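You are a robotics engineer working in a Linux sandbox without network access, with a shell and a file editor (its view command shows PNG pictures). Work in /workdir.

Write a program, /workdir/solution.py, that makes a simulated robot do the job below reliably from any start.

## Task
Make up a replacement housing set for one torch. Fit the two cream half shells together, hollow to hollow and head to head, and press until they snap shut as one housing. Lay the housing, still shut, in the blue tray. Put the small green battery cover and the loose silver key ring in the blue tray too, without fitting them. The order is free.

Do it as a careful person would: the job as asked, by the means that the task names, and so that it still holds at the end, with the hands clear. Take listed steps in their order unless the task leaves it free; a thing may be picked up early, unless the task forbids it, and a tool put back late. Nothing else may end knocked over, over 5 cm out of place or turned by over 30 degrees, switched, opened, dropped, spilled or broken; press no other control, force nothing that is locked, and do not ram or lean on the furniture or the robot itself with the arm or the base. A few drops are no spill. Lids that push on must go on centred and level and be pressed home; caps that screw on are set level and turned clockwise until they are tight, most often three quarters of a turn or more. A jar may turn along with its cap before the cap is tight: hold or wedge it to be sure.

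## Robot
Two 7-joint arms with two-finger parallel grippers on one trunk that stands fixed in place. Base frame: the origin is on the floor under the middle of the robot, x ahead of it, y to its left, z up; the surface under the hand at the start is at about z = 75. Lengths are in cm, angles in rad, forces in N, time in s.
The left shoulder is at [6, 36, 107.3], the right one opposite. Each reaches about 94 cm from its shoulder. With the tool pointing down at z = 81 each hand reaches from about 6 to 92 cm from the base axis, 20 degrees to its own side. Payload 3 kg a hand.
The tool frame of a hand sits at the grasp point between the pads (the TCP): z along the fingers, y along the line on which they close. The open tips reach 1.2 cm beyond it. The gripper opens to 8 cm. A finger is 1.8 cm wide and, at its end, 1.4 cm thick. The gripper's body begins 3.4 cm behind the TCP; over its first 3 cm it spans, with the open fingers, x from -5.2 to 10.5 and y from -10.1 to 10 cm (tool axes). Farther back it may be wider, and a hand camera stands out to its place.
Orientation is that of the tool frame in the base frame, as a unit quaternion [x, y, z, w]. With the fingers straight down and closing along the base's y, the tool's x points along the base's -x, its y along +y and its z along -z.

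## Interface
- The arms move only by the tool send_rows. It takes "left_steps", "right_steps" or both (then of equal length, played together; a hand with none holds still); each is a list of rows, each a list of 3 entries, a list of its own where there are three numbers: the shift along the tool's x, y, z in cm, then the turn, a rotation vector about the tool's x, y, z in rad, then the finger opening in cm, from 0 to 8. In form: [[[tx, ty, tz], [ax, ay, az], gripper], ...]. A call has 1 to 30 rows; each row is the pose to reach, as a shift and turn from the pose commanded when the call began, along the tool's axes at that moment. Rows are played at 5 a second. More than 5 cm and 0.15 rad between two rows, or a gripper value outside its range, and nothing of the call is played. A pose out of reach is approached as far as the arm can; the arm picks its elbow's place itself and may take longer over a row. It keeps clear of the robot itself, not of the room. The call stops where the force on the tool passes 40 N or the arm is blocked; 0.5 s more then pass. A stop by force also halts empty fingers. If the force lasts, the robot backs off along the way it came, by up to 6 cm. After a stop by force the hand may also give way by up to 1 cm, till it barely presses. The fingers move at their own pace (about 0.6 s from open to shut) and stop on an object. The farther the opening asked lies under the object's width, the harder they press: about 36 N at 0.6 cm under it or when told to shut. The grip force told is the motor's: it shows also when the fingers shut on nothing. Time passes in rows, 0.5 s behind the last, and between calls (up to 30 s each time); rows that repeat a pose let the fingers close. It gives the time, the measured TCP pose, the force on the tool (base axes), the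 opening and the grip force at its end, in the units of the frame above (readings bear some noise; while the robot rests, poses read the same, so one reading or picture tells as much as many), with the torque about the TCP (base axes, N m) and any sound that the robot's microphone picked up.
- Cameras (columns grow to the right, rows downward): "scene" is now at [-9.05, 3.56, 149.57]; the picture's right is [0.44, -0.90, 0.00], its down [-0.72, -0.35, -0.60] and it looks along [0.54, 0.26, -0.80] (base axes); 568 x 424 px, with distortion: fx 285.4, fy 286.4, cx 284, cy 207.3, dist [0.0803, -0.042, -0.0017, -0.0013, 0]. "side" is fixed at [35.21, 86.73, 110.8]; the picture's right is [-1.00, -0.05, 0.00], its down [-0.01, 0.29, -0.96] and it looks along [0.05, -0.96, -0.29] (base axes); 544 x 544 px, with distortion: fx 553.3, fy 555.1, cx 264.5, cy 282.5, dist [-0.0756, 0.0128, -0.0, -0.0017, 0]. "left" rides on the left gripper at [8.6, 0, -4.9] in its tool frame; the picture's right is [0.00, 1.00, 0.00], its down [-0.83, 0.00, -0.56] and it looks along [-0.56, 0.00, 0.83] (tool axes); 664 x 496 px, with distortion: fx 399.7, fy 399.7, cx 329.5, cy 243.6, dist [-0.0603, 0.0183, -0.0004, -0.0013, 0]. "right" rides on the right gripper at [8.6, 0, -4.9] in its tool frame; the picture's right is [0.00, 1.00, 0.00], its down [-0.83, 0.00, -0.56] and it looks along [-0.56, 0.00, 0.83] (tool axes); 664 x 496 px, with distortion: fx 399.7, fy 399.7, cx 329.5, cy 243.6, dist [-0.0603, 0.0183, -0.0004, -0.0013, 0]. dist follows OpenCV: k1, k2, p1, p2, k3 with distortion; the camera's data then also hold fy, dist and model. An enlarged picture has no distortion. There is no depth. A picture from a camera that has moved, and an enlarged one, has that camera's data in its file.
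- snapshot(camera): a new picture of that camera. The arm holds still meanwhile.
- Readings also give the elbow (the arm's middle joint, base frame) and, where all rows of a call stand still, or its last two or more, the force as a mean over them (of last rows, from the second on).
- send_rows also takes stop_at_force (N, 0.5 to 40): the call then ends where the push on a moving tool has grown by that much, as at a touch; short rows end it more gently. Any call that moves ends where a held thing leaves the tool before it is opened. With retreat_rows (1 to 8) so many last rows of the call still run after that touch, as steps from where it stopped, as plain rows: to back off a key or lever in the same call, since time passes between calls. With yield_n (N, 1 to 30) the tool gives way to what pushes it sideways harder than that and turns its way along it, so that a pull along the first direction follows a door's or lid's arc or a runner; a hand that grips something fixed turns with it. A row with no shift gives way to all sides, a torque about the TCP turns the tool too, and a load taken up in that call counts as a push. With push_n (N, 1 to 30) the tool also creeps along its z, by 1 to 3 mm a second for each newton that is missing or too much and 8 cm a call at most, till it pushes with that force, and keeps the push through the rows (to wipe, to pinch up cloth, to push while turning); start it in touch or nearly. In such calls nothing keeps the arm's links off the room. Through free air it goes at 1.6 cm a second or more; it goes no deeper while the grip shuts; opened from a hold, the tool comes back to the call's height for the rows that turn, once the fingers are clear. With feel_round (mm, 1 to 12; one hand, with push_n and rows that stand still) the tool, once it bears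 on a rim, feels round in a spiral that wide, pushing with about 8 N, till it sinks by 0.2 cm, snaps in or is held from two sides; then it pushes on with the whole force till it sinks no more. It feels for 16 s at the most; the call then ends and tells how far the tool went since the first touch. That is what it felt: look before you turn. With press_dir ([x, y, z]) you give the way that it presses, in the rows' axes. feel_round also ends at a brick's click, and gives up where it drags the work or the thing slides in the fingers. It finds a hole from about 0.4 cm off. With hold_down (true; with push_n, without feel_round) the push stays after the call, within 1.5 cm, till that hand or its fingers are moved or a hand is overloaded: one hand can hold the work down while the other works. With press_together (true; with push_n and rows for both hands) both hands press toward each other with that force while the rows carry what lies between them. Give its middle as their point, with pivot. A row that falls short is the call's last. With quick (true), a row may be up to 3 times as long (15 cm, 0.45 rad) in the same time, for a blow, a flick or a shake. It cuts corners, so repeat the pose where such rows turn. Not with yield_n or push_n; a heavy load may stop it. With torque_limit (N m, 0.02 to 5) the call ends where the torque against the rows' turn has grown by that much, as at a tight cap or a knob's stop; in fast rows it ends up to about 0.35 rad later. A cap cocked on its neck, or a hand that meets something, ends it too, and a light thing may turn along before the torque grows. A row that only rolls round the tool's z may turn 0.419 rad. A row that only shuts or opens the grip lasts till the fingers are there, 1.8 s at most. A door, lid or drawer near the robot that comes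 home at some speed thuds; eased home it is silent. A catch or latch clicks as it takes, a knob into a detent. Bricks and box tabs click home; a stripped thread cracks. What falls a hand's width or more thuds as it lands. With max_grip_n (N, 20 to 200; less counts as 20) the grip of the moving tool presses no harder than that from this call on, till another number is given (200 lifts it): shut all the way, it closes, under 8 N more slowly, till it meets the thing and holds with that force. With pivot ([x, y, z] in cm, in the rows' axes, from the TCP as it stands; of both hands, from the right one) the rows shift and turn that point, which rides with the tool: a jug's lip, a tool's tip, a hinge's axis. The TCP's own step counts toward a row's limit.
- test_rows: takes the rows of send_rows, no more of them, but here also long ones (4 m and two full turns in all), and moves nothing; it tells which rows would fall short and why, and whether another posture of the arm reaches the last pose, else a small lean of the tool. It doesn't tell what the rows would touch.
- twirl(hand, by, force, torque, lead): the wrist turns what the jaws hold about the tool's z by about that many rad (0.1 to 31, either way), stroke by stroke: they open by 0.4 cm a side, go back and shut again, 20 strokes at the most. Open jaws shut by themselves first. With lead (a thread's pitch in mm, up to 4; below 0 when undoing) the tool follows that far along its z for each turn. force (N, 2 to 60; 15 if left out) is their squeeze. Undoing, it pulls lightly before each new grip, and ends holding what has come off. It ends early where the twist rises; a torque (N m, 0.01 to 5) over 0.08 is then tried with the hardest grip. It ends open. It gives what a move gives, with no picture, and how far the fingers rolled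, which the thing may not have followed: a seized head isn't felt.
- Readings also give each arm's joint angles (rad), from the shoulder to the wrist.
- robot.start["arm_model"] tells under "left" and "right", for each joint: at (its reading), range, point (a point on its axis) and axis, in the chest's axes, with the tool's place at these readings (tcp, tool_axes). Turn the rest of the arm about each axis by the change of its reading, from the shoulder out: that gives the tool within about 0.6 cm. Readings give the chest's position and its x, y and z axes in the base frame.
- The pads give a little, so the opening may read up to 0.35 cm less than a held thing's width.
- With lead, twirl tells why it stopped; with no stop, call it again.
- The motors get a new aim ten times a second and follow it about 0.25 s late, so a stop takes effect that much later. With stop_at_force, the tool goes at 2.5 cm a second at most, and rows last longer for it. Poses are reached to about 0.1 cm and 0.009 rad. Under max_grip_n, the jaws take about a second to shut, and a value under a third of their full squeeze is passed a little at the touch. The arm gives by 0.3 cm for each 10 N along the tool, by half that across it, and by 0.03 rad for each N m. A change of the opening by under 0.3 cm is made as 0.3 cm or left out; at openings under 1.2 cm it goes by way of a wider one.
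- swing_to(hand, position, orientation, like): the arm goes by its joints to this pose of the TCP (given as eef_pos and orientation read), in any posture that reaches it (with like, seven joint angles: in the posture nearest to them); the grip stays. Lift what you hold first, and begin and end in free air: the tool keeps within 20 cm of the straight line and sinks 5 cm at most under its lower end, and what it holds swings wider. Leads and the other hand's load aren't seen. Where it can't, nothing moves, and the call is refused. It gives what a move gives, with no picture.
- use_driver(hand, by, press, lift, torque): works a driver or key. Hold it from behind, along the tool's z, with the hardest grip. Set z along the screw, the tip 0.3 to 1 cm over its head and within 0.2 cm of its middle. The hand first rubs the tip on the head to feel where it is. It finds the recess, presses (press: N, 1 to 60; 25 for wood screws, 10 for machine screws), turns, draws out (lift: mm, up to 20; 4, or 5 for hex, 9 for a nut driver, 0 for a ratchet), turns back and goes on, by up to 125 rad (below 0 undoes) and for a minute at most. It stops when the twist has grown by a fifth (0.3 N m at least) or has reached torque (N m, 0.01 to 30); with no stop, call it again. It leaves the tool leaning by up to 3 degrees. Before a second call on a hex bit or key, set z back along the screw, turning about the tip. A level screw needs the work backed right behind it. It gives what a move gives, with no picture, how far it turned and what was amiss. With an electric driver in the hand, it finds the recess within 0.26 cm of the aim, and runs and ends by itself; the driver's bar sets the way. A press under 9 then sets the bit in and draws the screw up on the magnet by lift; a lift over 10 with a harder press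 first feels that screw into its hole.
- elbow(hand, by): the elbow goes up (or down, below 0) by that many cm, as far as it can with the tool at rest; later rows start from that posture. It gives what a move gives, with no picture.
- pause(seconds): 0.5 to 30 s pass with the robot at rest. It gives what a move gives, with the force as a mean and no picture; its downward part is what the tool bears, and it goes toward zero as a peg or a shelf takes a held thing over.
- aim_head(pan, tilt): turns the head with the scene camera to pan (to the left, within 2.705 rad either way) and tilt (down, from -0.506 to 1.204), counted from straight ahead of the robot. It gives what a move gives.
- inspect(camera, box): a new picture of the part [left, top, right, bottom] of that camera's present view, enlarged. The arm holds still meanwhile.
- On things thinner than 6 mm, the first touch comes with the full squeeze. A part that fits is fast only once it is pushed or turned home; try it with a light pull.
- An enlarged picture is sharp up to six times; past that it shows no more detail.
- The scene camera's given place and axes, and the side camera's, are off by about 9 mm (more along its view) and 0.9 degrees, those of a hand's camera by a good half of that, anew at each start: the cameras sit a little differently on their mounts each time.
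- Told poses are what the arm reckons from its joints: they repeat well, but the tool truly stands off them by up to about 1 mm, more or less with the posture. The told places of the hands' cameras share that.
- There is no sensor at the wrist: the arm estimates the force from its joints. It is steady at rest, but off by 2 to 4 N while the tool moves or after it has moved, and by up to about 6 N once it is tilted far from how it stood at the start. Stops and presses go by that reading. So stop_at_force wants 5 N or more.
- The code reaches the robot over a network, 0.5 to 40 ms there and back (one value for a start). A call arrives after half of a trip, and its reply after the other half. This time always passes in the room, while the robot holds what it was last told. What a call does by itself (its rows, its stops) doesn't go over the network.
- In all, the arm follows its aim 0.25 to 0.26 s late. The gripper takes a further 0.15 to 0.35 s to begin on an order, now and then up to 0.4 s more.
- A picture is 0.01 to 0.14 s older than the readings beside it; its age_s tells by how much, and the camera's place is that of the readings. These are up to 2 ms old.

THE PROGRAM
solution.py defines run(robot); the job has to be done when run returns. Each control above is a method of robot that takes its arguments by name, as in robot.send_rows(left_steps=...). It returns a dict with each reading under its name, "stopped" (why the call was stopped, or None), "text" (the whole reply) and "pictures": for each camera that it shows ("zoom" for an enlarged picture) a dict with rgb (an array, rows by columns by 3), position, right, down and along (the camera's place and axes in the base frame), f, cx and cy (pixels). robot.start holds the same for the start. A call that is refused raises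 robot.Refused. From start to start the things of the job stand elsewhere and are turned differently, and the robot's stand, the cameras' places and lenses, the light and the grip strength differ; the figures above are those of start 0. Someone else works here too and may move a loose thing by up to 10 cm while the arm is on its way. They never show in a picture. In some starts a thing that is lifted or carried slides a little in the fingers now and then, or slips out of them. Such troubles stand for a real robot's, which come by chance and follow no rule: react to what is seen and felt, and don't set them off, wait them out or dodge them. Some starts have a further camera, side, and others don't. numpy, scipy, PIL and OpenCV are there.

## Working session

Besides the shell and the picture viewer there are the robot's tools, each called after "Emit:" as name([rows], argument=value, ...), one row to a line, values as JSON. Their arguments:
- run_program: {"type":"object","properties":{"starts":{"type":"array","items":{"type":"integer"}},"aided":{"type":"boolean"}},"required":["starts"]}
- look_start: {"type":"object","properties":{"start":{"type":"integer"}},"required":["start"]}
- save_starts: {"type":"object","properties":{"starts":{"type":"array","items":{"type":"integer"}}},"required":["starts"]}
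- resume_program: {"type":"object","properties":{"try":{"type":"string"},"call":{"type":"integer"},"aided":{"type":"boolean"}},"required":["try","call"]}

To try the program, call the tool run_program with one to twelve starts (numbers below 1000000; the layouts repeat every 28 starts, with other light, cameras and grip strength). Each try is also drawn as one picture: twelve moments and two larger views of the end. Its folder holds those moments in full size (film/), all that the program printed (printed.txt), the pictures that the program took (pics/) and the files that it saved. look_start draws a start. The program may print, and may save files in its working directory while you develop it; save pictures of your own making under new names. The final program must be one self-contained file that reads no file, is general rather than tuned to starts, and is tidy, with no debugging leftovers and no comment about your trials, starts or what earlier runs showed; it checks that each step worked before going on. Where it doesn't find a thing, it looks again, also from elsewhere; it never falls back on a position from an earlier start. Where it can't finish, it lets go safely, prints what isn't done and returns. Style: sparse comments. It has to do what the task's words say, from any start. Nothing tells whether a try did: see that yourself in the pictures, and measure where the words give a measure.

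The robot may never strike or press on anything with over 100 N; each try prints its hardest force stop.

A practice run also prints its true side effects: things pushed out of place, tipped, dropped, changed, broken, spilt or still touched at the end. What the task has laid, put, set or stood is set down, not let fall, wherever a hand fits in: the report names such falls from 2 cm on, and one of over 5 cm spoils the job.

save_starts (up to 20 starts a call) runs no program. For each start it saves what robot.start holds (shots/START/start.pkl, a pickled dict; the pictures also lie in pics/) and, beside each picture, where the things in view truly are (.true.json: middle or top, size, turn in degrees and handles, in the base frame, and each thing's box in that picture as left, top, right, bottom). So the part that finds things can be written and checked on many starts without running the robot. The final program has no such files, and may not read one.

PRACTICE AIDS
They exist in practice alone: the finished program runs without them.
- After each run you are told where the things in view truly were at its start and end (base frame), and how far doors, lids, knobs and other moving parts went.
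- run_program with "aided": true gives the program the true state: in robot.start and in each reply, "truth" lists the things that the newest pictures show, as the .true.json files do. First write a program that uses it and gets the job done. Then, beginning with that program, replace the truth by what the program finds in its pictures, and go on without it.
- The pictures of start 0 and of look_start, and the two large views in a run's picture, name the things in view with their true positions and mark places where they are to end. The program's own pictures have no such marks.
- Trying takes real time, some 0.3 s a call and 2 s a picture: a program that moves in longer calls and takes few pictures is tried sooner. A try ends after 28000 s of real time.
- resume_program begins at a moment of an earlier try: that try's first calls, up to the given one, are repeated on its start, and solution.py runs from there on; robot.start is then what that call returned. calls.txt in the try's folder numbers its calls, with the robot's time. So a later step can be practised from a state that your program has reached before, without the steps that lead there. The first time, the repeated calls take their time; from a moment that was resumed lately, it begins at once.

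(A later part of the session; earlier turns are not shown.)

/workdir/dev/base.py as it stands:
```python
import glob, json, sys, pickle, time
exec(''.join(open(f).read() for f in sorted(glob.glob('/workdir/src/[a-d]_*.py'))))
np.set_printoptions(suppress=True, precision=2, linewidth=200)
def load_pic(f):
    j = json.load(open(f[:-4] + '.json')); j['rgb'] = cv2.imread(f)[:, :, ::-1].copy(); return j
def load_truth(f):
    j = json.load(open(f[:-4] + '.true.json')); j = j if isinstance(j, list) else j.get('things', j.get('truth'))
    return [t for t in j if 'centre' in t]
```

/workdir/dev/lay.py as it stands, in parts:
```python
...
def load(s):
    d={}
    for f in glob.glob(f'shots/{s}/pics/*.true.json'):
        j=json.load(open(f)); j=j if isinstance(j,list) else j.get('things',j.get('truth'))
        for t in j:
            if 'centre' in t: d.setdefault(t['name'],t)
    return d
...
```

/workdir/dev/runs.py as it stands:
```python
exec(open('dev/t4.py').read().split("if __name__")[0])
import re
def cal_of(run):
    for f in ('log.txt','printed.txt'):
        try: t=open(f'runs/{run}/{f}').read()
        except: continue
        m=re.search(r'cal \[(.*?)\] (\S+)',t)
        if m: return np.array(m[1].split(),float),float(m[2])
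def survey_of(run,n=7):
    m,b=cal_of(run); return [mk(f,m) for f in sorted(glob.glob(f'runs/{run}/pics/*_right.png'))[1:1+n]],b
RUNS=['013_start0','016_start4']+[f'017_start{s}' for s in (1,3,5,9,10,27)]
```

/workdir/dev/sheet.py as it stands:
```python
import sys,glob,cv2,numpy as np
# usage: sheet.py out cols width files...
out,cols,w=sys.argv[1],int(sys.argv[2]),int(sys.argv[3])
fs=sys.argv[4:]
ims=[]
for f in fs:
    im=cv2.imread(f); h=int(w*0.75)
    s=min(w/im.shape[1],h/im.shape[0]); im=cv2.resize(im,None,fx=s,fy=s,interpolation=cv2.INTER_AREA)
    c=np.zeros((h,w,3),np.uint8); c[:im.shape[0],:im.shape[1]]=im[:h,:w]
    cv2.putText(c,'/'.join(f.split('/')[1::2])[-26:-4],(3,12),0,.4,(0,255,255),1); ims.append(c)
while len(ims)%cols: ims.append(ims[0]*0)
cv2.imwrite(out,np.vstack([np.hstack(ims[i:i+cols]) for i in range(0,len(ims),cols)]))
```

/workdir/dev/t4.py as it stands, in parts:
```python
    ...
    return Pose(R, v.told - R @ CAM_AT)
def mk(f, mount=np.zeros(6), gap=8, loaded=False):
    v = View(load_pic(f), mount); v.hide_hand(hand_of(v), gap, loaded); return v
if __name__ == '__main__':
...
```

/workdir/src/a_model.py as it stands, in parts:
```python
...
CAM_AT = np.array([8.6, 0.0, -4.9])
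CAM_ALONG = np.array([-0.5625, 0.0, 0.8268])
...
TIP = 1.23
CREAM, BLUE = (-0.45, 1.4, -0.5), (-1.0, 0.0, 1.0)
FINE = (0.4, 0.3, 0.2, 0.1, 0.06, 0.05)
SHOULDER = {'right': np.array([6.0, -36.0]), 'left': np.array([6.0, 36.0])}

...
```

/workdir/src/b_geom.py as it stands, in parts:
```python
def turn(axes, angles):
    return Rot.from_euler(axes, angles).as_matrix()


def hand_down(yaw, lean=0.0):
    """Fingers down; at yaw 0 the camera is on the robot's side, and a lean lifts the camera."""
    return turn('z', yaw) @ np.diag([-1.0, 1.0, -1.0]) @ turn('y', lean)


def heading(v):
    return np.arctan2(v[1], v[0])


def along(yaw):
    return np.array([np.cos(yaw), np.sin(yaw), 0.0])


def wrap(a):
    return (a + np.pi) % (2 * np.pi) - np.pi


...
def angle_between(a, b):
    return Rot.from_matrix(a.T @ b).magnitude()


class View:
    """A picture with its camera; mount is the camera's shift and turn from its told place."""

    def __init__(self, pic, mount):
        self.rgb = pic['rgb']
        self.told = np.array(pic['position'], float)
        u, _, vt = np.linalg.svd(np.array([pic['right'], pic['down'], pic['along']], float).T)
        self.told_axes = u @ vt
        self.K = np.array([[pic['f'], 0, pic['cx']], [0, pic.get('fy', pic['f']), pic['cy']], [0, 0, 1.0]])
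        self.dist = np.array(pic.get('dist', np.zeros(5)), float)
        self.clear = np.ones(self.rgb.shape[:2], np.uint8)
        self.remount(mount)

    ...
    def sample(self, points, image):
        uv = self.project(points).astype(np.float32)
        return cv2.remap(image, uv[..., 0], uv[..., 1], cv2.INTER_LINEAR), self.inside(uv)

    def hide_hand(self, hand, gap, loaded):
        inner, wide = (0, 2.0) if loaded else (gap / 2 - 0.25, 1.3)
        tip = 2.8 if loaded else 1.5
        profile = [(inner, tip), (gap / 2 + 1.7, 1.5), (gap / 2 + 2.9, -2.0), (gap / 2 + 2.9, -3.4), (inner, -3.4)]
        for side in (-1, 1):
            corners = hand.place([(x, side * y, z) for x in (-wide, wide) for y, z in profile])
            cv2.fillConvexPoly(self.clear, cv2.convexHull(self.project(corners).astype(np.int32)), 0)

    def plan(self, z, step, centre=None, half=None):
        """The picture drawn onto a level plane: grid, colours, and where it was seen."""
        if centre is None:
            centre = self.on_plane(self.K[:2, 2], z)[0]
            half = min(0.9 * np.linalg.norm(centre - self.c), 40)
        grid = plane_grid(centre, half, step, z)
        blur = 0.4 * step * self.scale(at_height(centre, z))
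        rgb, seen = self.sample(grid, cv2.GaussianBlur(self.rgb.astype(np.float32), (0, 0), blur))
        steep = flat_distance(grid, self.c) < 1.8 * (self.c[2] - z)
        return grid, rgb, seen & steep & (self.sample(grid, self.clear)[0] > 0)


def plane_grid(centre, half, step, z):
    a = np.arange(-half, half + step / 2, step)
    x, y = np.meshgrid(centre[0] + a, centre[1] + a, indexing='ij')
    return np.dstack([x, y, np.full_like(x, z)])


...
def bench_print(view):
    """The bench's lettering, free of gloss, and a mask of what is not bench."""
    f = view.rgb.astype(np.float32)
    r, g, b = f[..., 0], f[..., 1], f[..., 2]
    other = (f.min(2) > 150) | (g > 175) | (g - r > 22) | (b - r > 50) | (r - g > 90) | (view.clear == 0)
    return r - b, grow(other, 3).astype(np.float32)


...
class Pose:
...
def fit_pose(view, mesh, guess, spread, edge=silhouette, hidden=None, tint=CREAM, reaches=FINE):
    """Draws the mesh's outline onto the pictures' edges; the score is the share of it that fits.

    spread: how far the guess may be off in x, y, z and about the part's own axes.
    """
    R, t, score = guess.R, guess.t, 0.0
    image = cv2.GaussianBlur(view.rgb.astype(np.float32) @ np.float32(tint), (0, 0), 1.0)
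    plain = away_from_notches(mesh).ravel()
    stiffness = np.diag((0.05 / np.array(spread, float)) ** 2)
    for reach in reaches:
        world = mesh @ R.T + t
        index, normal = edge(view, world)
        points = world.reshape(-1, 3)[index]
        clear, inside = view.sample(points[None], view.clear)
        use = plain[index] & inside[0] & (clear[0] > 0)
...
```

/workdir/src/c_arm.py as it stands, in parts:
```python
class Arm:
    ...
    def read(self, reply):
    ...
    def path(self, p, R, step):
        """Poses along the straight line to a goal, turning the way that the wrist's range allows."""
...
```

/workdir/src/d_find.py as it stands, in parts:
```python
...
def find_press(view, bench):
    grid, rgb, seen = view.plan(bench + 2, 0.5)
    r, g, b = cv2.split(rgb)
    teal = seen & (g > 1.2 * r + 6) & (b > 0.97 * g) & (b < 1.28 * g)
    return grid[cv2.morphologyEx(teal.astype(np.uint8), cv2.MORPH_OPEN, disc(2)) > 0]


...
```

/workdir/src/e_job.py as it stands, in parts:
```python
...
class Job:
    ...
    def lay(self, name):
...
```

Emit:
run_program(starts=[27], aided=true)

```text
start 27: the program crashed; ended at 498 s after 358 calls; force stops 0; side effects: none; picture: runs/020_start27/film.png
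truly, at the start (base frame, cm): lower shell middle [34.1, -19.3, 75.7], turned -72.0 degrees; blue parts tray top [51.7, 25.1, 75.3], turned 7.0 degrees; battery cover middle [64.0, -1.9, 75.2], turned 43.0 degrees; blue parts tray middle [51.7, 25.1, 77.0], turned 7.0 degrees; key ring middle [57.9, -28.6, 75.1], turned -125.0 degrees; press lever middle [68.9, 31.2, 100.2], turned to -0.0 degrees (shut 0.0, open 100.0); light module middle [73.1, -21.9, 75.5], turned -96.0 degrees; press ram middle [74.0, 27.0, 91.0], slid to -0.0 (shut 0.0, open 5.2); mating upper half middle [52.8, 2.0, 75.7], turned 90.0 degrees; light module middle [73.4, -16.1, 75.7], turned -131.0 degrees; torch middle [72.8, -40.2, 76.2], turned 64.0 degrees; light module middle [77.0, -25.9, 75.5], turned -80.0 degrees; light module middle [77.3, -20.5, 75.7], turned 59.0 degrees; light module middle [76.6, -17.7, 75.7], turned -106.0 degrees; torch button middle [74.2, -45.3, 76.4], slid to -0.0 (shut 0.0, open 0.1); light module middle [81.5, -22.5, 75.7], turned -95.0 degrees
truly, at the end (base frame, cm): lower shell middle [34.1, -19.3, 75.7], turned -72.0 degrees; blue parts tray top [51.7, 25.1, 75.3], turned 7.0 degrees; battery cover middle [50.3, 20.1, 75.6], turned 96.0 degrees; blue parts tray middle [51.7, 25.1, 77.0], turned 7.0 degrees; key ring middle [54.7, 22.6, 75.5], turned -136.0 degrees; press ram middle [74.0, 27.0, 91.0], slid to -0.0 (shut 0.0, open 5.2); press lever middle [68.9, 31.2, 100.2], turned to -0.0 degrees (shut 0.0, open 100.0); torch button middle [68.0, 41.3, 76.4], slid to -0.0 (shut 0.0, open 0.1); screw jar middle [61.0, 46.0, 78.0], turned 90.0 degrees; torch middle [69.0, 42.0, 76.2], turned 159.0 degrees; steel parts dish middle [45.0, 52.0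, 76.7], turned 90.0 degrees; light tester middle [91.0, 42.0, 78.1], turned 90.0 degrees; kitchen scale middle [71.0, 59.0, 75.9], turned 90.0 degrees; red reject tray middle [96.0, 27.0, 76.7], turned 90.0 degrees; pliers middle [44.9, 63.8, 75.8], turned -180.0 degrees
truly, parts that move: press lever turns from 0 (shut) to 100 (open) degrees: -0 at the start, -0 to -0 on the way, -0 at the end; press ram slides from 0 (shut) to 52 (open) mm: -0 at the start, -0 to -0 on the way, -0 at the end; torch button slides from 0 (shut) to 1 (open) mm: -0 at the start, -0 to -0 on the way, -0 at the end; module switch slides from 0 (shut) to 0 (open) mm: -0 at the start, -0 to -0 on the way, -0 at the end
Trying again: the lower half does not stay in place
Trying again: the upper is not to be found
Trying again: the upper is not to be found
Trying again: the upper is not to be found
Traceback (most recent call last):
  File "solution.py", line 1013, in run
    Job(wrap_robot(robot)).work()
    ~~~~~~~~~~~~~~~~~~~~~~~~~~~^^
  File "solution.py", line 1009, in work
    self.check_tray()
    ~~~~~~~~~~~~~~~^^
  File "solution.py", line 984, in check_tray
    view = self.hover(tray.t, np.arange(8) * np.pi / 4, 28)
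  File "solution.py", line 743, in hover
    self.travel(goal.t, goal.R, rest=3)
    ~~~~~~~~~~~^^^^^^^^^^^^^^^^^^^^^^^^
  File "solution.py", line 686, in travel
    self.go(q + (5 - room[k]) * away, Q, step=step)
    ~~~~~~~^^^^^^^^^^^^^^^^^^^^^^^^^^^^^^^^^^^^^^^^
  File "solution.py", line 676, in go
    raise Trouble(self.arm.stopped or 'a pose is out of reach')
<run_path>.Trouble: a pose is out of reach
```

```bash
cd /workdir; cat runs/020_start27/log.txt | cut -c1-150 | head -30; python3 - <<'EOF'
import re
last=None
for l in open('/workdir/runs/020_start27/trace.txt'):
    m=re.findall(r'\[(.*?)\]',l)
    import numpy as np
    p=np.array(m[0].split(),float); q=np.array(m[1].split(),float)
    if last is None or np.linalg.norm(p-last[0])>6 or abs(q-last[1]).max()>0.4:
        print(l.split('[')[0],p,q,l.split(']')[-1].strip()[:60]); last=p,q
    if int(l.split()[0])>150: break
EOF
```

```text
cal [-0.591 -0.11  -0.002 -0.006  0.    -0.004] 75.095 532
{'shell': [([34.0, -19.2], 0.76), ([52.8, 2.0], 0.75)], 'cover': [], 'ring': [([57.9, -28.5], 1.0)], 'tray': [([52.4, 25.3], 0.65)]}
fit lower [ 34.052 -19.18   76.31 ] [-72.3  -2.6  -2.4] 0.81
fit lower [ 34.08  -19.17   76.307] [-72.   -2.6  -2.5] 0.84
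fit upper [52.928  2.162 75.089] [90.1 -0.   0. ] 1.0
pick upper [52.841  2.117 75.095] [90.2  0.  -0. ] ([52.8, 2.0, 75.7], 90.0, 0)
 touch [ 0.009 -0.037 -0.045] [-1.1 -2.   3.1]
 grip [-0.001 -0.057  0.045] [-0.9 -1.8  2.3] 6.27
lower lower [ 34.034 -19.208  76.323] [-72.8  -2.5  -2.3] 0.71 ([34.1, -19.3, 75.7], -72.0, 4)
fit lower [ 34.05  -19.192  76.311] [-72.3  -2.6  -2.5] 0.79
lower lower [ 34.042 -19.218  76.321] [-72.8  -2.5  -2.4] 0.73 ([34.1, -19.3, 75.7], -72.0, 4)
fit lower [ 34.064 -19.183  76.309] [-71.9  -2.6  -2.4] 0.89
lower lower [ 34.042 -19.205  76.322] [-72.8  -2.5  -2.3] 0.72 ([34.1, -19.3, 75.7], -72.0, 4)
fit lower [ 34.067 -19.188  76.311] [-72.3  -2.6  -2.4] 0.81
TROUBLE the lower half does not stay in place 57
 down 1.2 [-1.5 -0.4 -0.3] 6.24
fit lower [ 34.197 -18.759  76.297] [-71.5  -2.7  -3.2] 0.54
fit lower [ 34.255 -18.925  76.3  ] [-75.7  -2.8  -2.8] 0.54
fit lower [ 34.227 -18.972  76.308] [-71.8  -3.2 -21.8] 0.66
fit lower [ 34.242 -18.904  76.301] [-75.6  -2.8  -2.8] 0.57
fit lower [ 34.25  -18.971  76.308] [-71.8  -3.2 -21.9] 0.71
TROUBLE the upper is not to be found 152
fit lower [ 34.226 -18.96   76.307] [-71.8  -3.2 -21.9] 0.77
fit lower [ 34.25  -18.924  76.301] [-75.7  -2.8  -2.8] 0.55
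fit lower [ 34.246 -18.909  76.301] [-75.7  -2.8  -2.8] 0.56
fit lower [ 34.239 -18.986  76.307] [-71.8  -3.3 -21.9] 0.73
TROUBLE the upper is not to be found 221
fit lower [ 34.209 -18.958  76.308] [-71.8  -3.3 -21.8] 0.62
fit lower [ 34.274 -18.913  76.301] [-75.7  -2.8  -2.8] 0.57
fit lower [ 34.26  -18.902  76.301] [-75.6  -2.8  -2.8] 0.56
0 0.0  [ 54.9 -26.6 101.9] [ 0.1  -0.09  0.09  2.31  0.01  0.91  0.18] 
3 6.0  [ 48.4 -25.   99.2] [0.1  0.13 0.1  2.09 0.1  1.52 0.17] 
5 9.3  [ 60.3 -24.8  96.4] [ 0.14  0.29  0.19  1.96 -0.45  1.2  -0.74] 
7 12.2  [53.5 -7.5 96. ] [ 0.28  0.24  0.27  2.05 -0.06  1.02  0.08] 
9 14.9  [ 41.6  18.3 104.1] [0.62 0.5  0.4  1.46 0.04 1.41 0.83] 
11 19.9  [38.7  1.  96.1] [ 0.47  0.09  0.56  2.29 -0.75  1.06 -0.9 ] 
13 22.8  [ 46.5 -16.   85. ] [ 0.05  0.15  0.37  2.61 -0.32  0.31 -2.38] 
15 27.3  [ 45.6 -14.8  84.2] [ 0.3   0.18  0.18  2.57 -0.07  0.41 -0.46] 
17 37.2  [ 34.5 -19.   87.9] [ 0.35 -0.11  0.17  2.74  0.09  0.81  0.1 ] 
23 41.5  [53.4  2.  87.8] [0.47 0.56 0.18 1.77 0.09 1.08 0.58] 
26 46.8  [53.2  2.1 83.9] [ 0.14  0.6   0.56  2.   -0.55  0.68 -1.74] 
30 51.1  [53.   2.2 76.8] [ 0.13  0.77  0.55  1.94 -0.66  0.62 -2.04] 
37 66.6  [ 38.9 -16.8  79. ] [ 0.47  0.22  0.03  2.73 -0.23  0.24  0.28] 
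41 70.8  [ 34.7 -18.9  88. ] [ 0.45 -0.11  0.06  2.73  0.09  0.82  0.13] 
45 73.5  [ 38.2 -17.8  78.9] [ 0.48  0.21  0.01  2.75 -0.18  0.23  0.37] 
48 76.2  [ 34.7 -18.9  88. ] [ 0.47 -0.11  0.05  2.74  0.09  0.81  0.14] 
52 79.0  [ 38.2 -17.7  78.9] [ 0.5   0.21 -0.    2.76 -0.18  0.23  0.36] 
55 81.7  [ 34.6 -19.   88. ] [ 0.48 -0.11  0.03  2.74  0.08  0.81  0.14] 
58 87.0  [ 34.6 -19.   77.6] [0.53 0.24 0.   2.71 0.14 0.49 0.09] stopped in row 23 (right hand): the force on the tool change
61 92.0  [ 34.6 -18.9  85.1] [ 0.52 -0.02 -0.01  2.74  0.09  0.72  0.13] 
63 96.3  [ 34.6 -18.4  88. ] [ 0.57 -0.15  0.05  2.8  -0.36  0.7  -0.64] 
66 100.3  [ 48.4 -24.9  99.1] [ 0.33  0.13 -0.13  2.08  0.13  1.52  0.15] 
68 103.7  [ 60.4 -24.8  96.7] [ 0.34  0.28 -0.02  1.96 -0.4   1.19 -0.78] 
70 106.6  [53.4 -7.6 96. ] [ 0.47  0.22  0.07  2.05 -0.01  1.02  0.04] 
72 111.3  [38.8  1.  96.2] [ 0.69  0.08  0.34  2.3  -0.73  1.04 -0.91] 
74 118.5  [ 34.6 -18.8  87.9] [ 0.42 -0.1   0.1   2.73  0.09  0.81  0.1 ] 
77 123.4  [ 30.7 -27.  102.2] [ 1.23 -1.14 -0.48  3.03 -1.02  1.48 -1.1 ] 
79 125.7  [ 50.2 -39.8 102.1] [ 1.16 -0.99 -1.13  2.7  -1.58  1.12 -1.61] 
81 128.4  [ 68.2 -15.4 100.5] [ 2.31 -0.86 -1.71  1.97 -1.46  1.09 -1.71] 
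83 130.7  [55.6  1.7 98.2] [ 2.57 -0.82 -1.7   2.13 -1.62  1.04 -1.51] 
85 132.5  [ 44.   14.5 103.4] [ 2.86 -0.92 -1.55  2.07 -1.67  1.32 -1.44] right hand out of reach, approached as far as the arm can: r
105 150.4  [ 36.  -12.6  91.6] [ 1.88 -1.07 -1.38  2.84 -1.66  1.08 -1.62] right hand out of reach, approached as far as the arm can: r
106 153.5  [ 33.6 -19.1  88. ] [ 0.96 -0.28 -0.71  3.01 -1.27  0.16 -2.  ] 
109 159.3  [ 45.3 -23.8  96.9] [ 0.79  0.04 -0.41  2.27 -0.17  1.35 -0.27] 
112 165.0  [ 60.3 -24.8  96.6] [ 0.72  0.3  -0.44  1.97 -0.27  1.16 -0.87] 
114 167.9  [53.4 -7.5 96. ] [ 0.9   0.24 -0.38  2.05  0.11  1.02 -0.04] 
116 172.6  [38.7  1.  96.1] [ 1.1   0.08 -0.08  2.3  -0.7   1.02 -0.92] 
118 179.3  [ 34.6 -18.8  88. ] [ 0.9  -0.12 -0.39  2.73  0.01  0.81  0.16] 
121 184.2  [ 30.8 -27.  102.2] [ 1.2  -1.12 -0.46  3.03 -1.01  1.46 -1.11] 
123 186.5  [ 50.1 -39.8 102.1] [ 1.14 -0.96 -1.12  2.7  -1.56  1.09 -1.6 ] 
125 189.2  [ 68.1 -15.4 100.5] [ 2.32 -0.83 -1.73  1.97 -1.43  1.06 -1.72] 
127 191.6  [55.6  1.7 98.2] [ 2.57 -0.78 -1.72  2.13 -1.6   1.01 -1.52] 
129 193.3  [ 43.6  14.7 103.6] [ 2.86 -0.82 -1.59  2.07 -1.61  1.23 -1.43] right hand out of reach, approached as far as the arm can: r
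149 210.9  [ 36.  -12.5  91.5] [ 1.88 -1.06 -1.39  2.85 -1.66  1.06 -1.64] right hand out of reach, approached as far as the arm can: r
150 214.0  [ 33.7 -19.2  88. ] [ 0.99 -0.29 -0.74  3.01 -1.26  0.17 -2.02] 
```

```bash
cd /workdir; python3 - <<'EOF'
import sys; sys.path.insert(0,'dev'); import lay, numpy as np
for s in range(28):
    d=lay.load(s); o=[]
    for n in ('lower shell','mating upper half','battery cover','key ring','blue parts tray'):
        if n in d:
            c=np.array(d[n]['centre'][:2]); o.append(f"({c[0]:.0f},{c[1]:.0f}) y{d[n]['yaw']:.0f} r{np.linalg.norm(c-[6,-36]):.0f}")
        else: o.append('-')
    print(s,' | '.join(o))
EOF
cat runs/006_start24/printed.txt | head -20 | cut -c1-200
```

```text
0 (42,-10) y148 r45 | (48,2) y90 r56 | (60,-1) y-172 r64 | (55,-7) y157 r57 | (38,18) y-134 r63
1 (57,-21) y10 r53 | - | (73,-1) y-176 r75 | (63,2) y80 r69 | (44,22) y171 r70
2 (34,2) y-36 r47 | - | (62,-22) y-140 r57 | (61,-28) y-29 r55 | (36,27) y40 r69
3 (49,-25) y133 r44 | (58,-3) y90 r61 | (64,-7) y-121 r65 | (69,-8) y42 r69 | (44,9) y-159 r59
4 (32,-1) y-61 r44 | (48,-3) y90 r53 | (56,-13) y-49 r55 | (54,-26) y-47 r49 | (44,14) y98 r62
5 (42,-36) y54 r37 | (53,-3) y90 r57 | (61,-9) y75 r61 | (64,-20) y-120 r60 | (50,17) y41 r69
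6 (42,-12) y126 r43 | (53,-3) y90 r57 | (66,-7) y-137 r67 | (61,-16) y24 r59 | (42,28) y98 r74
7 (48,-11) y13 r49 | (58,-8) y90 r59 | (69,-9) y-138 r69 | (68,-22) y-165 r64 | (47,16) y135 r66
8 (35,-20) y59 r33 | (53,-8) y90 r55 | (65,-10) y-140 r64 | (64,-23) y138 r59 | (40,24) y76 r69
9 (55,9) y-2 r66 | - | (60,-5) y-128 r62 | (67,-12) y108 r66 | (40,28) y-102 r73
10 (58,-27) y104 r52 | - | (66,-12) y2 r65 | (73,-12) y145 r72 | (55,24) y-119 r77
11 (58,-17) y-40 r55 | (58,-8) y90 r59 | (65,-7) y-77 r66 | (71,-11) y139 r70 | (53,13) y47 r68
12 (33,-16) y-26 r33 | (48,-3) y90 r53 | (56,-19) y28 r53 | (59,-32) y80 r53 | (44,16) y7 r64
13 (51,-18) y134 r48 | (53,-3) y90 r57 | (68,-6) y136 r69 | (64,-4) y-99 r66 | (43,25) y88 r71
14 (34,-11) y44 r37 | (53,2) y90 r60 | (63,3) y141 r69 | (61,-5) y-114 r63 | (37,16) y-3 r60
15 (30,-20) y-25 r29 | (48,-3) y90 r53 | (60,-17) y18 r57 | (60,-22) y-27 r56 | (37,17) y143 r62
16 (36,-8) y86 r41 | (53,-8) y90 r55 | (59,-6) y-76 r61 | (67,-17) y137 r64 | (50,14) y179 r66
17 (46,-13) y49 r46 | (48,-3) y90 r53 | (59,-23) y-94 r55 | (60,-10) y-113 r60 | (43,17) y110 r65
18 (45,2) y71 r55 | (53,-3) y90 r57 | (60,-14) y172 r58 | (65,-27) y121 r60 | (39,25) y109 r69
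19 (43,-6) y-127 r47 | (58,-3) y90 r61 | (64,-18) y137 r61 | (73,-16) y118 r70 | (45,25) y23 r73
20 (46,-7) y122 r49 | (58,2) y90 r64 | (64,4) y108 r70 | (62,-0) y166 r67 | (47,22) y-131 r71
21 (46,-33) y57 r40 | (53,-8) y90 r55 | (61,-9) y-59 r62 | (64,-23) y141 r60 | (53,9) y94 r65
22 (40,3) y-179 r52 | (53,2) y90 r60 | (61,-10) y-91 r61 | (58,-22) y166 r54 | (49,28) y-129 r77
23 (35,-4) y-126 r44 | (48,-3) y90 r53 | (53,-4) y-26 r57 | (54,-27) y108 r49 | (40,20) y-16 r65
24 (43,-18) y94 r41 | (53,-3) y90 r57 | (68,-19) y32 r64 | (61,-14) y31 r59 | (40,28) y67 r73
25 (54,-12) y-17 r54 | - | (59,-20) y6 r55 | (59,-36) y-113 r53 | (50,20) y44 r71
26 (37,-15) y50 r38 | (53,-3) y90 r57 | (61,-8) y14 r62 | (59,-22) y88 r55 | (41,24) y-65 r69
27 (34,-19) y-72 r33 | (53,2) y90 r60 | (64,-2) y43 r67 | (58,-29) y-125 r52 | (52,25) y7 r76
(0, 0, -0.5) 0.4 ([14.0, -11.91, 0.0], -5.0, 0, 4) -0.11 -0.3 [-0.1, 0.1, 2.3] ([14.12, -11.71, 0.0], -5.0, 0, 23) [] stopped in row 5 (right hand): the force on the tool passed its limit at 40 N (the
(0, 0, -0.5) 0.3 ([14.23, -11.26, 0.0], -4.0, 0, 4) -0.12 -0.17 [-8.7, -4.5, 29.9] ([14.23, -11.26, 0.1], -4.0, 0, 4) [] None
(0, 0, -0.5) 0.22 ([14.33, -11.27, 0.0], -4.0, 0, 4) -0.12 -0.15 [-6.9, -4.3, 32.5] ([14.24, -11.16, 0.1], -3.0, 0, 3) [] None
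(0, 0, -0.5) 0.15 ([14.43, -10.91, 0.0], -3.0, 0, 4) -0.11 -0.15 [-8.0, -4.6, 29.6] ([14.43, -10.91, 0.1], -3.0, 0, 4) [] None
(0, 0, -0.5) 0.1 ([14.43, -10.91, 0.0], -3.0, 0, 4) -0.02 -0.17 [-8.7, -5.5, 29.9] ([14.43, -10.91, 0.1], -3.0, 0, 4) [] None
(0, 0, -0.5) 0.05 ([14.62, -10.66, 0.0], -2.0, 0, 4) -0.12 -0.17 [-8.1, -1.7, 30.4] ([14.62, -10.66, 0.1], -2.0, 0, 4) [] None
(0, 0, -0.5) 0 ([14.62, -10.66, 0.0], -2.0, 0, 4) -0.11 -0.19 [-8.0, -4.9, 30.9] ([14.72, -10.56, 0.1], -1.0, 0, 4) [] None
```

Emit:
save_starts(starts=[28,29,30,31,32,33,34,35,36,37,38,39,40,41,42,43,44,45,46,47])

```text
shots/28: start.pkl, pics/000_scene.true.json, pics/000_right.true.json, pics/000_left.true.json, pics/000_side.true.json
shots/29: start.pkl, pics/000_scene.true.json, pics/000_right.true.json, pics/000_left.true.json, pics/000_side.true.json
shots/30: start.pkl, pics/000_scene.true.json, pics/000_right.true.json, pics/000_left.true.json, pics/000_side.true.json
shots/31: start.pkl, pics/000_scene.true.json, pics/000_right.true.json, pics/000_left.true.json, pics/000_side.true.json
shots/32: start.pkl, pics/000_scene.true.json, pics/000_right.true.json, pics/000_left.true.json, pics/000_side.true.json
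shots/33: start.pkl, pics/000_scene.true.json, pics/000_right.true.json, pics/000_left.true.json, pics/000_side.true.json
shots/34: start.pkl, pics/000_scene.true.json, pics/000_right.true.json, pics/000_left.true.json, pics/000_side.true.json
shots/35: start.pkl, pics/000_scene.true.json, pics/000_right.true.json, pics/000_left.true.json, pics/000_side.true.json
shots/36: start.pkl, pics/000_scene.true.json, pics/000_right.true.json, pics/000_left.true.json, pics/000_side.true.json
shots/37: start.pkl, pics/000_scene.true.json, pics/000_right.true.json, pics/000_left.true.json, pics/000_side.true.json
shots/38: start.pkl, pics/000_scene.true.json, pics/000_right.true.json, pics/000_left.true.json, pics/000_side.true.json
shots/39: start.pkl, pics/000_scene.true.json, pics/000_right.true.json, pics/000_left.true.json, pics/000_side.true.json
shots/40: start.pkl, pics/000_scene.true.json, pics/000_right.true.json, pics/000_left.true.json, pics/000_side.true.json
shots/41: start.pkl, pics/000_scene.true.json, pics/000_right.true.json, pics/000_left.true.json, pics/000_side.true.json
shots/42: start.pkl, pics/000_scene.true.json, pics/000_right.true.json, pics/000_left.true.json, pics/000_side.true.json
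shots/43: start.pkl, pics/000_scene.true.json, pics/000_right.true.json, pics/000_left.true.json, pics/000_side.true.json
shots/44: start.pkl, pics/000_scene.true.json, pics/000_right.true.json, pics/000_left.true.json, pics/000_side.true.json
shots/45: start.pkl, pics/000_scene.true.json, pics/000_right.true.json, pics/000_left.true.json, pics/000_side.true.json
shots/46: start.pkl, pics/000_scene.true.json, pics/000_right.true.json, pics/000_left.true.json, pics/000_side.true.json
shots/47: start.pkl, pics/000_scene.true.json, pics/000_right.true.json, pics/000_left.true.json, pics/000_side.true.json
```

Emit:
save_starts(starts=[48,49,50,51,52,53,54,55,56,57,58,59,60,61,62,63,64,65,66,67])

```text
shots/48: start.pkl, pics/000_scene.true.json, pics/000_right.true.json, pics/000_left.true.json, pics/000_side.true.json
shots/49: start.pkl, pics/000_scene.true.json, pics/000_right.true.json, pics/000_left.true.json, pics/000_side.true.json
shots/50: start.pkl, pics/000_scene.true.json, pics/000_right.true.json, pics/000_left.true.json, pics/000_side.true.json
shots/51: start.pkl, pics/000_scene.true.json, pics/000_right.true.json, pics/000_left.true.json, pics/000_side.true.json
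shots/52: start.pkl, pics/000_scene.true.json, pics/000_right.true.json, pics/000_left.true.json, pics/000_side.true.json
shots/53: start.pkl, pics/000_scene.true.json, pics/000_right.true.json, pics/000_left.true.json, pics/000_side.true.json
shots/54: start.pkl, pics/000_scene.true.json, pics/000_right.true.json, pics/000_left.true.json, pics/000_side.true.json
shots/55: start.pkl, pics/000_scene.true.json, pics/000_right.true.json, pics/000_left.true.json, pics/000_side.true.json
shots/56: start.pkl, pics/000_scene.true.json, pics/000_right.true.json, pics/000_left.true.json, pics/000_side.true.json
shots/57: start.pkl, pics/000_scene.true.json, pics/000_right.true.json, pics/000_left.true.json, pics/000_side.true.json
shots/58: start.pkl, pics/000_scene.true.json, pics/000_right.true.json, pics/000_left.true.json, pics/000_side.true.json
shots/59: start.pkl, pics/000_scene.true.json, pics/000_right.true.json, pics/000_left.true.json, pics/000_side.true.json
shots/60: start.pkl, pics/000_scene.true.json, pics/000_right.true.json, pics/000_left.true.json, pics/000_side.true.json
shots/61: start.pkl, pics/000_scene.true.json, pics/000_right.true.json, pics/000_left.true.json, pics/000_side.true.json
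shots/62: start.pkl, pics/000_scene.true.json, pics/000_right.true.json, pics/000_left.true.json, pics/000_side.true.json
shots/63: start.pkl, pics/000_scene.true.json, pics/000_right.true.json, pics/000_left.true.json, pics/000_side.true.json
shots/64: start.pkl, pics/000_scene.true.json, pics/000_right.true.json, pics/000_left.true.json, pics/000_side.true.json
shots/65: start.pkl, pics/000_scene.true.json, pics/000_right.true.json, pics/000_left.true.json, pics/000_side.true.json
shots/66: start.pkl, pics/000_scene.true.json, pics/000_right.true.json, pics/000_left.true.json, pics/000_side.true.json
shots/67: start.pkl, pics/000_scene.true.json, pics/000_right.true.json, pics/000_left.true.json, pics/000_side.true.json
```

```bash
cd /workdir; ls runs/017_start9/pics | tail -12 | tr '\n' ' '; python3 dev/sheet.py dev/m.png 3 520 runs/017_start9/pics/179_right.png runs/017_start9/pics/177_right.png runs/017_start9/pics/012_right.png runs/020_start27/pics/010_right.png runs/017_start1/pics/010_right.png runs/017_start1/pics/012_right.png; ls runs/020_start27/pics | head -24 | tr '\n' ' '
```

```text
163_zoom.json 163_zoom.png 179_right.json 179_right.png 183_zoom.json 183_zoom.png 206_right.json 206_right.png 208_right.json 208_right.png 212_zoom.json 212_zoom.png 000_left.json 000_left.png 000_right.json 000_right.png 000_scene.json 000_scene.png 000_side.json 000_side.png 005_right.json 005_right.png 007_right.json 007_right.png 010_right.json 010_right.png 012_right.json 012_right.png 015_right.json 015_right.png 017_right.json 017_right.png 020_right.json 020_right.png 023_right.json 023_right.png [ WARN:0@0.028] global loadsave.cpp:275 findDecoder imread_('runs/017_start9/pics/177_right.png'): can't open/read file: check file path/integrity
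Traceback (most recent call last):
  File "/workdir/dev/sheet.py", line 8, in <module>
    s=min(w/im.shape[1],h/im.shape[0]); im=cv2.resize(im,None,fx=s,fy=s,interpolation=cv2.INTER_AREA)
            ^^^^^^^^
AttributeError: 'NoneType' object has no attribute 'shape'
```

```bash
cd /workdir; cat > dev/t8.py <<'EOF'
exec(open('dev/runs.py').read())
ims=[]
for run in ('017_start1','020_start27','017_start9','016_start4'):
    views,b=survey_of(run)
    im=np.zeros((400,400,3),np.uint8)
    for k,v in enumerate(views):
        P=find_press(v,b)
        for p in P: cv2.circle(im,(int(200-p[1]*4),int(400-(p[0]-10)*4)),1,[(255,0,0),(0,255,0),(0,0,255),(255,255,0),(255,0,255),(0,255,255),(255,255,255)][k],-1)
    cv2.imwrite(f'/tmp/p_{run}.png',im); ims.append(f'/tmp/p_{run}.png')
import os
os.system('python3 dev/sheet.py dev/m.png 4 400 '+' '.join(ims)+' runs/017_start9/pics/179_right.png runs/020_start27/pics/012_right.png runs/017_start1/pics/012_right.png runs/017_start1/pics/010_right.png')
EOF
python3 dev/t8.py
```

```text
(no output)
```

View /workdir/dev/m.png

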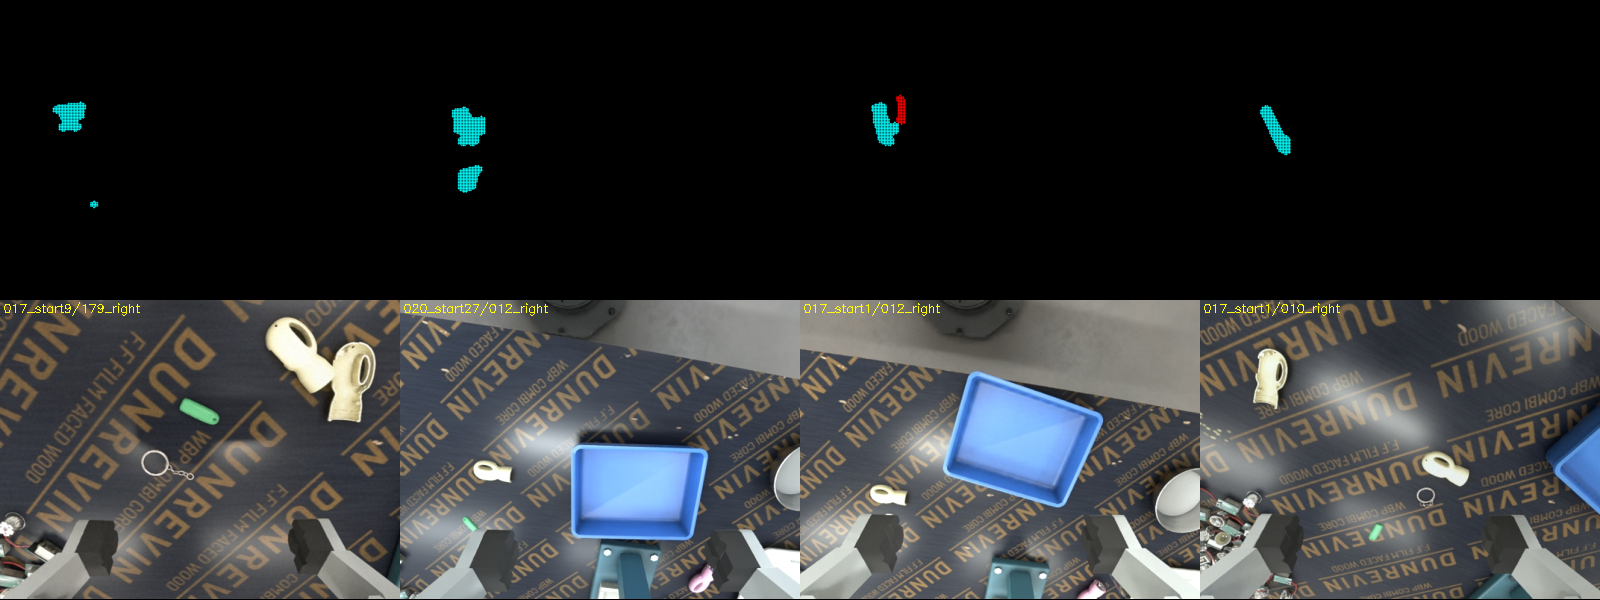

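```bash
cd /workdir; python3 dev/sheet.py dev/m.png 3 520 runs/017_start9/pics/206_right.png runs/017_start9/pics/208_right.png runs/017_start9/pics/212_zoom.png; cat > dev/t9.py <<'EOF'
exec(open('dev/runs.py').read()); sys.path.insert(0,'dev'); import lay
rows=[]
for s in range(68):
    T=lay.load(s); v=mk(glob.glob(f'shots/{s}/pics/*_right.png')[0])
    f=v.rgb.astype(float); g=f[...,1][v.clear>0]; px=f[v.clear>0]
    lo,hi=np.percentile(g,[15,45]); d=px[(g>=lo)&(g<=hi)]; c=np.median(d/d[:,1:2],0)
    def col(n,z,r):
        if n not in T: return [np.nan]*3
        grid=plane_grid(T[n]['centre'],r,0.1,z); a,seen=v.sample(grid,v.rgb); k=v.sample(grid,v.clear)[0]>0
        if not (seen&k).all(): return [np.nan]*3
        a=a.reshape(-1,3).astype(float); a=a[a[:,1]>=np.percentile(a[:,1],60)]; m=np.median(a,0); return [m[0]/m[1],m[1],m[2]/m[1]]
    rows.append([s,c[0],np.median(d[:,1]),c[2],*col('battery cover',75.4,0.5),*col('mating upper half',76,1.2),*col('lower shell',75.6,1.2)])
rows=np.array(rows)
print(np.nanpercentile(rows[:,1:],[0,5,25,50,75,95,100],axis=0))
w=rows.copy()
for k in (4,7,10): w[:,k]/=rows[:,1]/0.99; w[:,k+2]/=rows[:,3]/1.095
print(np.nanpercentile(w[:,1:],[0,5,25,50,75,95,100],axis=0))
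EOF
python3 dev/t9.py
```

```text
[[  0.9  47.    1.    0.6 109.    0.7   1.  199.    0.9   1.  206.    0.8]
 [  1.   56.    1.1   0.6 202.9   0.7   1.  220.    0.9   1.  212.    0.8]
 [  1.   62.    1.1   0.6 224.    0.7   1.  239.    0.9   1.  229.5   0.9]
 [  1.   67.    1.1   0.7 244.    0.8   1.  254.5   1.    1.  250.5   0.9]
 [  1.   72.    1.1   0.7 255.    0.8   1.  255.    1.    1.  255.    0.9]
 [  1.   79.    1.1   0.8 255.    0.9   1.  255.    1.    1.1 255.    1. ]
 [  1.   85.    1.1   1.1 255.    0.9   1.  255.    1.    1.1 255.    1. ]]
[[  0.9  47.    1.    0.6 109.    0.7   1.  199.    0.9   1.  206.    0.8]
 [  1.   56.    1.1   0.6 202.9   0.7   1.  220.    0.9   1.  212.    0.8]
 [  1.   62.    1.1   0.6 224.    0.7   1.  239.    0.9   1.  229.5   0.9]
 [  1.   67.    1.1   0.7 244.    0.8   1.  254.5   1.    1.  250.5   0.9]
 [  1.   72.    1.1   0.7 255.    0.8   1.  255.    1.    1.  255.    0.9]
 [  1.   79.    1.1   0.8 255.    0.9   1.  255.    1.    1.  255.    1. ]
 [  1.   85.    1.1   1.1 255.    0.9   1.  255.    1.    1.  255.    1. ]]
```

View /workdir/dev/m.png

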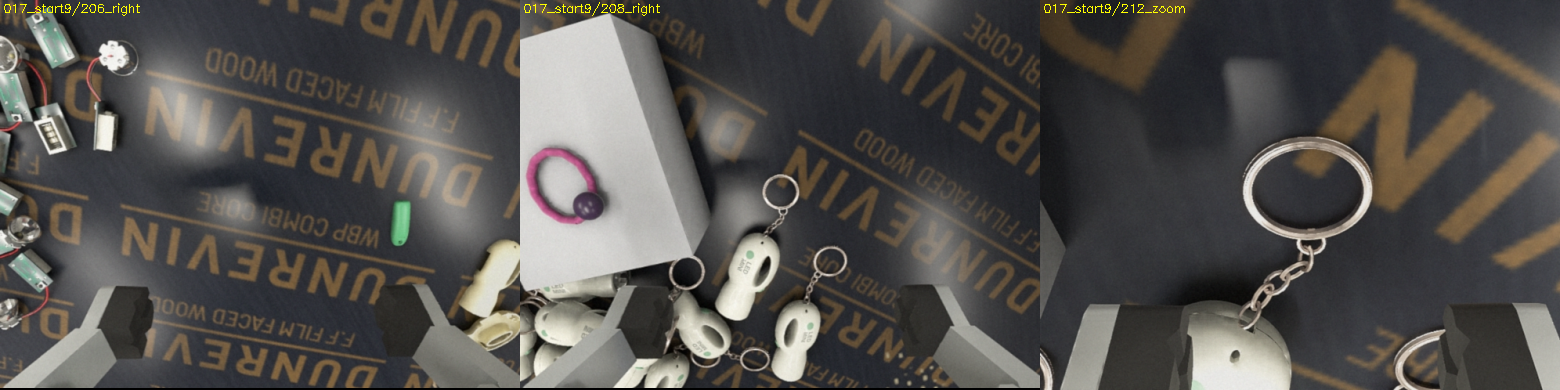

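```bash
cd /workdir; cp -r src dev/src_v1; python3 - <<'EOF'
import re
def sub(f, a, b, n=1):
    s=open(f).read(); assert a in s, (f,a); open(f,'w').write(s.replace(a,b,n))
A,B,C,D='src/a_model.py','src/b_geom.py','src/c_arm.py','src/d_find.py'
sub(A,"CREAM, BLUE = (-0.45, 1.4, -0.5), (-1.0, 0.0, 1.0)","CREAM, BRIGHT, BLUE = (-0.45, 1.4, -0.5), (-0.2, 0.3, 0.4), (-1.0, 0.0, 1.0)  # weights of red, green and blue\nBENCH_HUE = np.array([0.99, 1.0, 1.095])")
sub(A,"SHOULDER = {'right': np.array([6.0, -36.0]), 'left': np.array([6.0, 36.0])}","SHOULDER = {'right': np.array([6.0, -36.0, 107.3]), 'left': np.array([6.0, 36.0, 107.3])}")
sub(B,'''    def __init__(self, pic, mount):
        self.rgb = pic['rgb']
''','''    def __init__(self, pic, mount, cast):
        rgb = np.float32(pic['rgb'])
        self.rgb = np.minimum(rgb / np.where(rgb > 250, 1, cast), 255).astype(np.float32)
''')
sub(B,'''class View:''','''def colour_cast(rgb):
    """The camera's gain in each colour, from the dark film of the bench."""
    pixels = rgb.reshape(-1, 3) + 0.5
    low, high = np.percentile(pixels[:, 1], [15, 45])
    dark = pixels[(pixels[:, 1] >= low) & (pixels[:, 1] <= high)].mean(0)
    return np.clip(dark / dark[1] / BENCH_HUE, 0.85, 1.15)


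class View:''')
sub(B,"cv2.GaussianBlur(self.rgb.astype(np.float32), (0, 0), blur)","cv2.GaussianBlur(self.rgb, (0, 0), blur)")
sub(B,'''    f = view.rgb.astype(np.float32)
    r, g, b = f[..., 0], f[..., 1], f[..., 2]
    other = (f.min(2) > 150)''','''    r, g, b = cv2.split(view.rgb)
    other = (view.rgb.min(2) > 150)''')
sub(B,"view.rgb.astype(np.float32) @ np.float32(tint)","view.rgb @ np.float32(tint)")
sub('dev/t4.py',"def mk(f, mount=np.zeros(6), gap=8, loaded=False):\n    v = View(load_pic(f), mount);","def mk(f, mount=np.zeros(6), gap=8, loaded=False):\n    v = View(load_pic(f), mount, colour_cast(load_pic(f.rsplit('/',1)[0]+'/000_right.png')['rgb']));")
EOF
cat > src/c_arm.py <<'EOF'


class Arm:
    def __init__(self, robot, name):
        self.robot, self.name = robot, name
        self.mount = np.zeros(6)
        self.cast = colour_cast(robot.start['pictures'][name]['rgb'])
        self.heard = ''
        self.read(robot.start)
        self.opening = min(self.gap, 8.0)

    def read(self, reply):
        self.p = np.array(reply[self.name + '_eef_pos'], float)
        self.R = Rot.from_quat(reply[self.name + '_orientation']).as_matrix()
        self.gap = reply[self.name + '_finger_gap']
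        self.force = np.array(reply[self.name + '_force'], float)
        self.joints = reply[self.name + '_joint angles']
        self.stopped = reply['stopped']
        self.heard += ' '.join(line for line in reply['text'].splitlines() if line.startswith('heard'))

    @property
    def pose(self):
        return Pose(self.R, self.p)

    def send(self, steps, **options):
        rows = [[np.asarray(d, float).tolist(), np.asarray(w, float).tolist(), float(self.opening)] for d, w in steps]
        self.read(self.robot.send_rows(**{self.name + '_steps': rows}, **options))

    def bearing(self, p):
        return heading(p - SHOULDER[self.name])

    def twist(self, p, R):
        """How far from the middle of its range the wrist stands in this pose."""
        return wrap(heading(R[:, 1]) - np.pi / 2 - self.bearing(p) - 0.785)

    def reach(self, p, R):
        """How far, in cm, the arm is from being fully stretched or folded in this pose."""
        flange = p - 21 * R[:, 2] - SHOULDER[self.name]
        span = np.hypot(flange @ R[:, 2], np.linalg.norm(np.cross(flange, R[:, 2])) - 8.8)
        return min(71 - span, span - 21)

    def path(self, p, R, step, bow=0.0):
        """Poses on the way to a goal, bowed sideways, and turning the way that the wrist's range allows."""
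        sweep = wrap(heading(R[:, 1]) - heading(self.R[:, 1]))
        if abs(sweep) > 0.3:
            now = self.twist(self.p, self.R)
            now += 2 * np.pi * round((-self.joints[6] - 0.785 - now) / (2 * np.pi))
            sweep = self.twist(p, R) + self.bearing(p) - now - self.bearing(self.p)
        tilt = Rot.from_matrix(self.R.T @ turn('z', -sweep) @ R).as_rotvec()
        aside = bow * along(heading(p - self.p) + np.pi / 2)
        length = np.hypot(np.linalg.norm(p - self.p), np.pi * bow)
        n = int(max(length / step, (abs(sweep) + np.linalg.norm(tilt)) / 0.135)) + 1
        return [(self.p + (p - self.p) * s + aside * np.sin(np.pi * s),
                 turn('z', sweep * s) @ self.R @ Rot.from_rotvec(tilt * s).as_matrix())
                for s in np.arange(1, n + 1) / n]

    def at(self, p, R, within=0.4, angle=0.04):
        return np.linalg.norm(self.p - p) < within and angle_between(self.R, R) < angle

    def move(self, p, R=None, step=4.0, rest=0, bow=0.0, **options):
        p, R = np.array(p, float), self.R if R is None else R
        path = self.path(p, R, step, bow)
        for _ in range(3):
            while path:
                part = list(itertools.takewhile(lambda q: angle_between(self.R, q[1]) < 2.8, path[:30 - rest]))
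                path = path[len(part):]
                steps = [(self.R.T @ (q - self.p), Rot.from_matrix(self.R.T @ Q).as_rotvec()) for q, Q in part]
                self.send(steps + steps[-1:] * (0 if path else rest), **options)
                if self.stopped:
                    return False
                if not self.at(*part[-1], 0.8, 0.013):
                    break
            if self.at(p, R):
                return True
            path = self.path(p, R, step)
        return False

    def settle(self, p, R, within=0.03):
        for _ in range(4):
            if self.stopped or self.at(p, R, within, 0.008):
                break
            self.move(p, R, step=1.0, rest=1)

    def shift(self, d, step=1.0, rest=0, **options):
        n = min(int(np.linalg.norm(d) / step) + 1, 30 - rest)
        steps = [(self.R.T @ d * k / n, np.zeros(3)) for k in range(1, n + 1)]
        self.send(steps + steps[-1:] * rest, **options)

    def stay(self, rows, **options):
        self.send([(np.zeros(3), np.zeros(3))] * rows, **options)

    def jaws(self, opening, rows=4, **options):
        self.opening = opening
        self.stay(rows, **options)

    def aim(self, target, distance, yaw, lean):
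        R = hand_down(yaw, lean)
        return Pose(R, target - R @ (distance * CAM_ALONG + CAM_AT))

    def view(self, pic):
        view = View(pic, self.mount, self.cast)
        view.hide_hand(self.pose, self.gap, self.opening == 0)
        return view

    def look(self):
        return self.view(self.robot.snapshot(camera=self.name)['pictures'][self.name])

    def zoom(self, target, half):
        lens = self.robot.start['pictures'][self.name]
        q = self.R.T @ (target - self.p) - CAM_AT
        depth = max(q @ CAM_ALONG, 1.0)
        middle = np.array([q[1], q @ np.cross(CAM_ALONG, [0, 1, 0])]) * lens['f'] / depth + [lens['cx'], lens['cy']]
        size = np.array(lens['rgb'].shape[1::-1])
        span = np.minimum(half * lens['f'] / depth * size / size[1], size / 2)
        middle = np.clip(middle, span, size - span)
        box = np.r_[middle - span, middle + span].astype(int).tolist()
        return self.view(self.robot.inspect(camera=self.name, box=box)['pictures']['zoom'])
EOF
cat > dev/t10.py <<'EOF'
exec(open('dev/runs.py').read()); sys.path.insert(0,'dev'); import lay
np.set_printoptions(precision=2)
rows=[]
for s in range(68):
    T=lay.load(s); v=mk(glob.glob(f'shots/{s}/pics/*_right.png')[0])
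    def col(n,z,r):
        if n not in T: return [np.nan]*3
        grid=plane_grid(T[n]['centre'],r,0.1,z); a,seen=v.sample(grid,v.rgb); k=v.sample(grid,v.clear)[0]>0
        if not (seen&k).all(): return [np.nan]*3
        a=a.reshape(-1,3).astype(float); a=a[a[:,1]>=np.percentile(a[:,1],60)]; m=np.median(a,0); return [m[0]/m[1],m[1],m[2]/m[1]]
    rows.append([s,*colour_cast(load_pic(f'shots/{s}/pics/000_right.png')['rgb'])[[0,2]],*col('battery cover',75.4,0.5),*col('mating upper half',76,1.2),*col('lower shell',75.6,1.2)])
rows=np.array(rows)
print(np.nanpercentile(rows[:,1:],[0,5,25,50,75,95,100],axis=0))
print(rows[rows[:,3]>0.77][:,:6])
EOF
python3 dev/t10.py
```

```text
[[  0.95   0.91   0.55 108.92   0.69   0.92 199.14   0.93   0.96 205.68   0.86]
 [  0.99   0.93   0.56 202.92   0.74   0.94 219.94   0.95   0.97 211.84   0.88]
 [  1.02   0.95   0.6  223.96   0.78   0.96 239.36   0.98   0.98 229.28   0.89]
 [  1.04   0.96   0.65 244.16   0.81   1.   254.63   0.99   1.   250.49   0.91]
 [  1.05   0.97   0.68 254.63   0.85   1.   255.     1.     1.   254.93   0.95]
 [  1.08   1.     0.76 255.     0.93   1.01 255.     1.     1.01 255.     0.99]
 [  1.1    1.02   1.04 255.     0.99   1.01 255.     1.01   1.02 255.     0.99]]
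[[ 25.     1.01   0.98   0.82 255.     0.98]
 [ 35.     1.06   0.95   1.02 108.92   0.69]
 [ 63.     1.05   0.96   1.04 123.27   0.73]]
```

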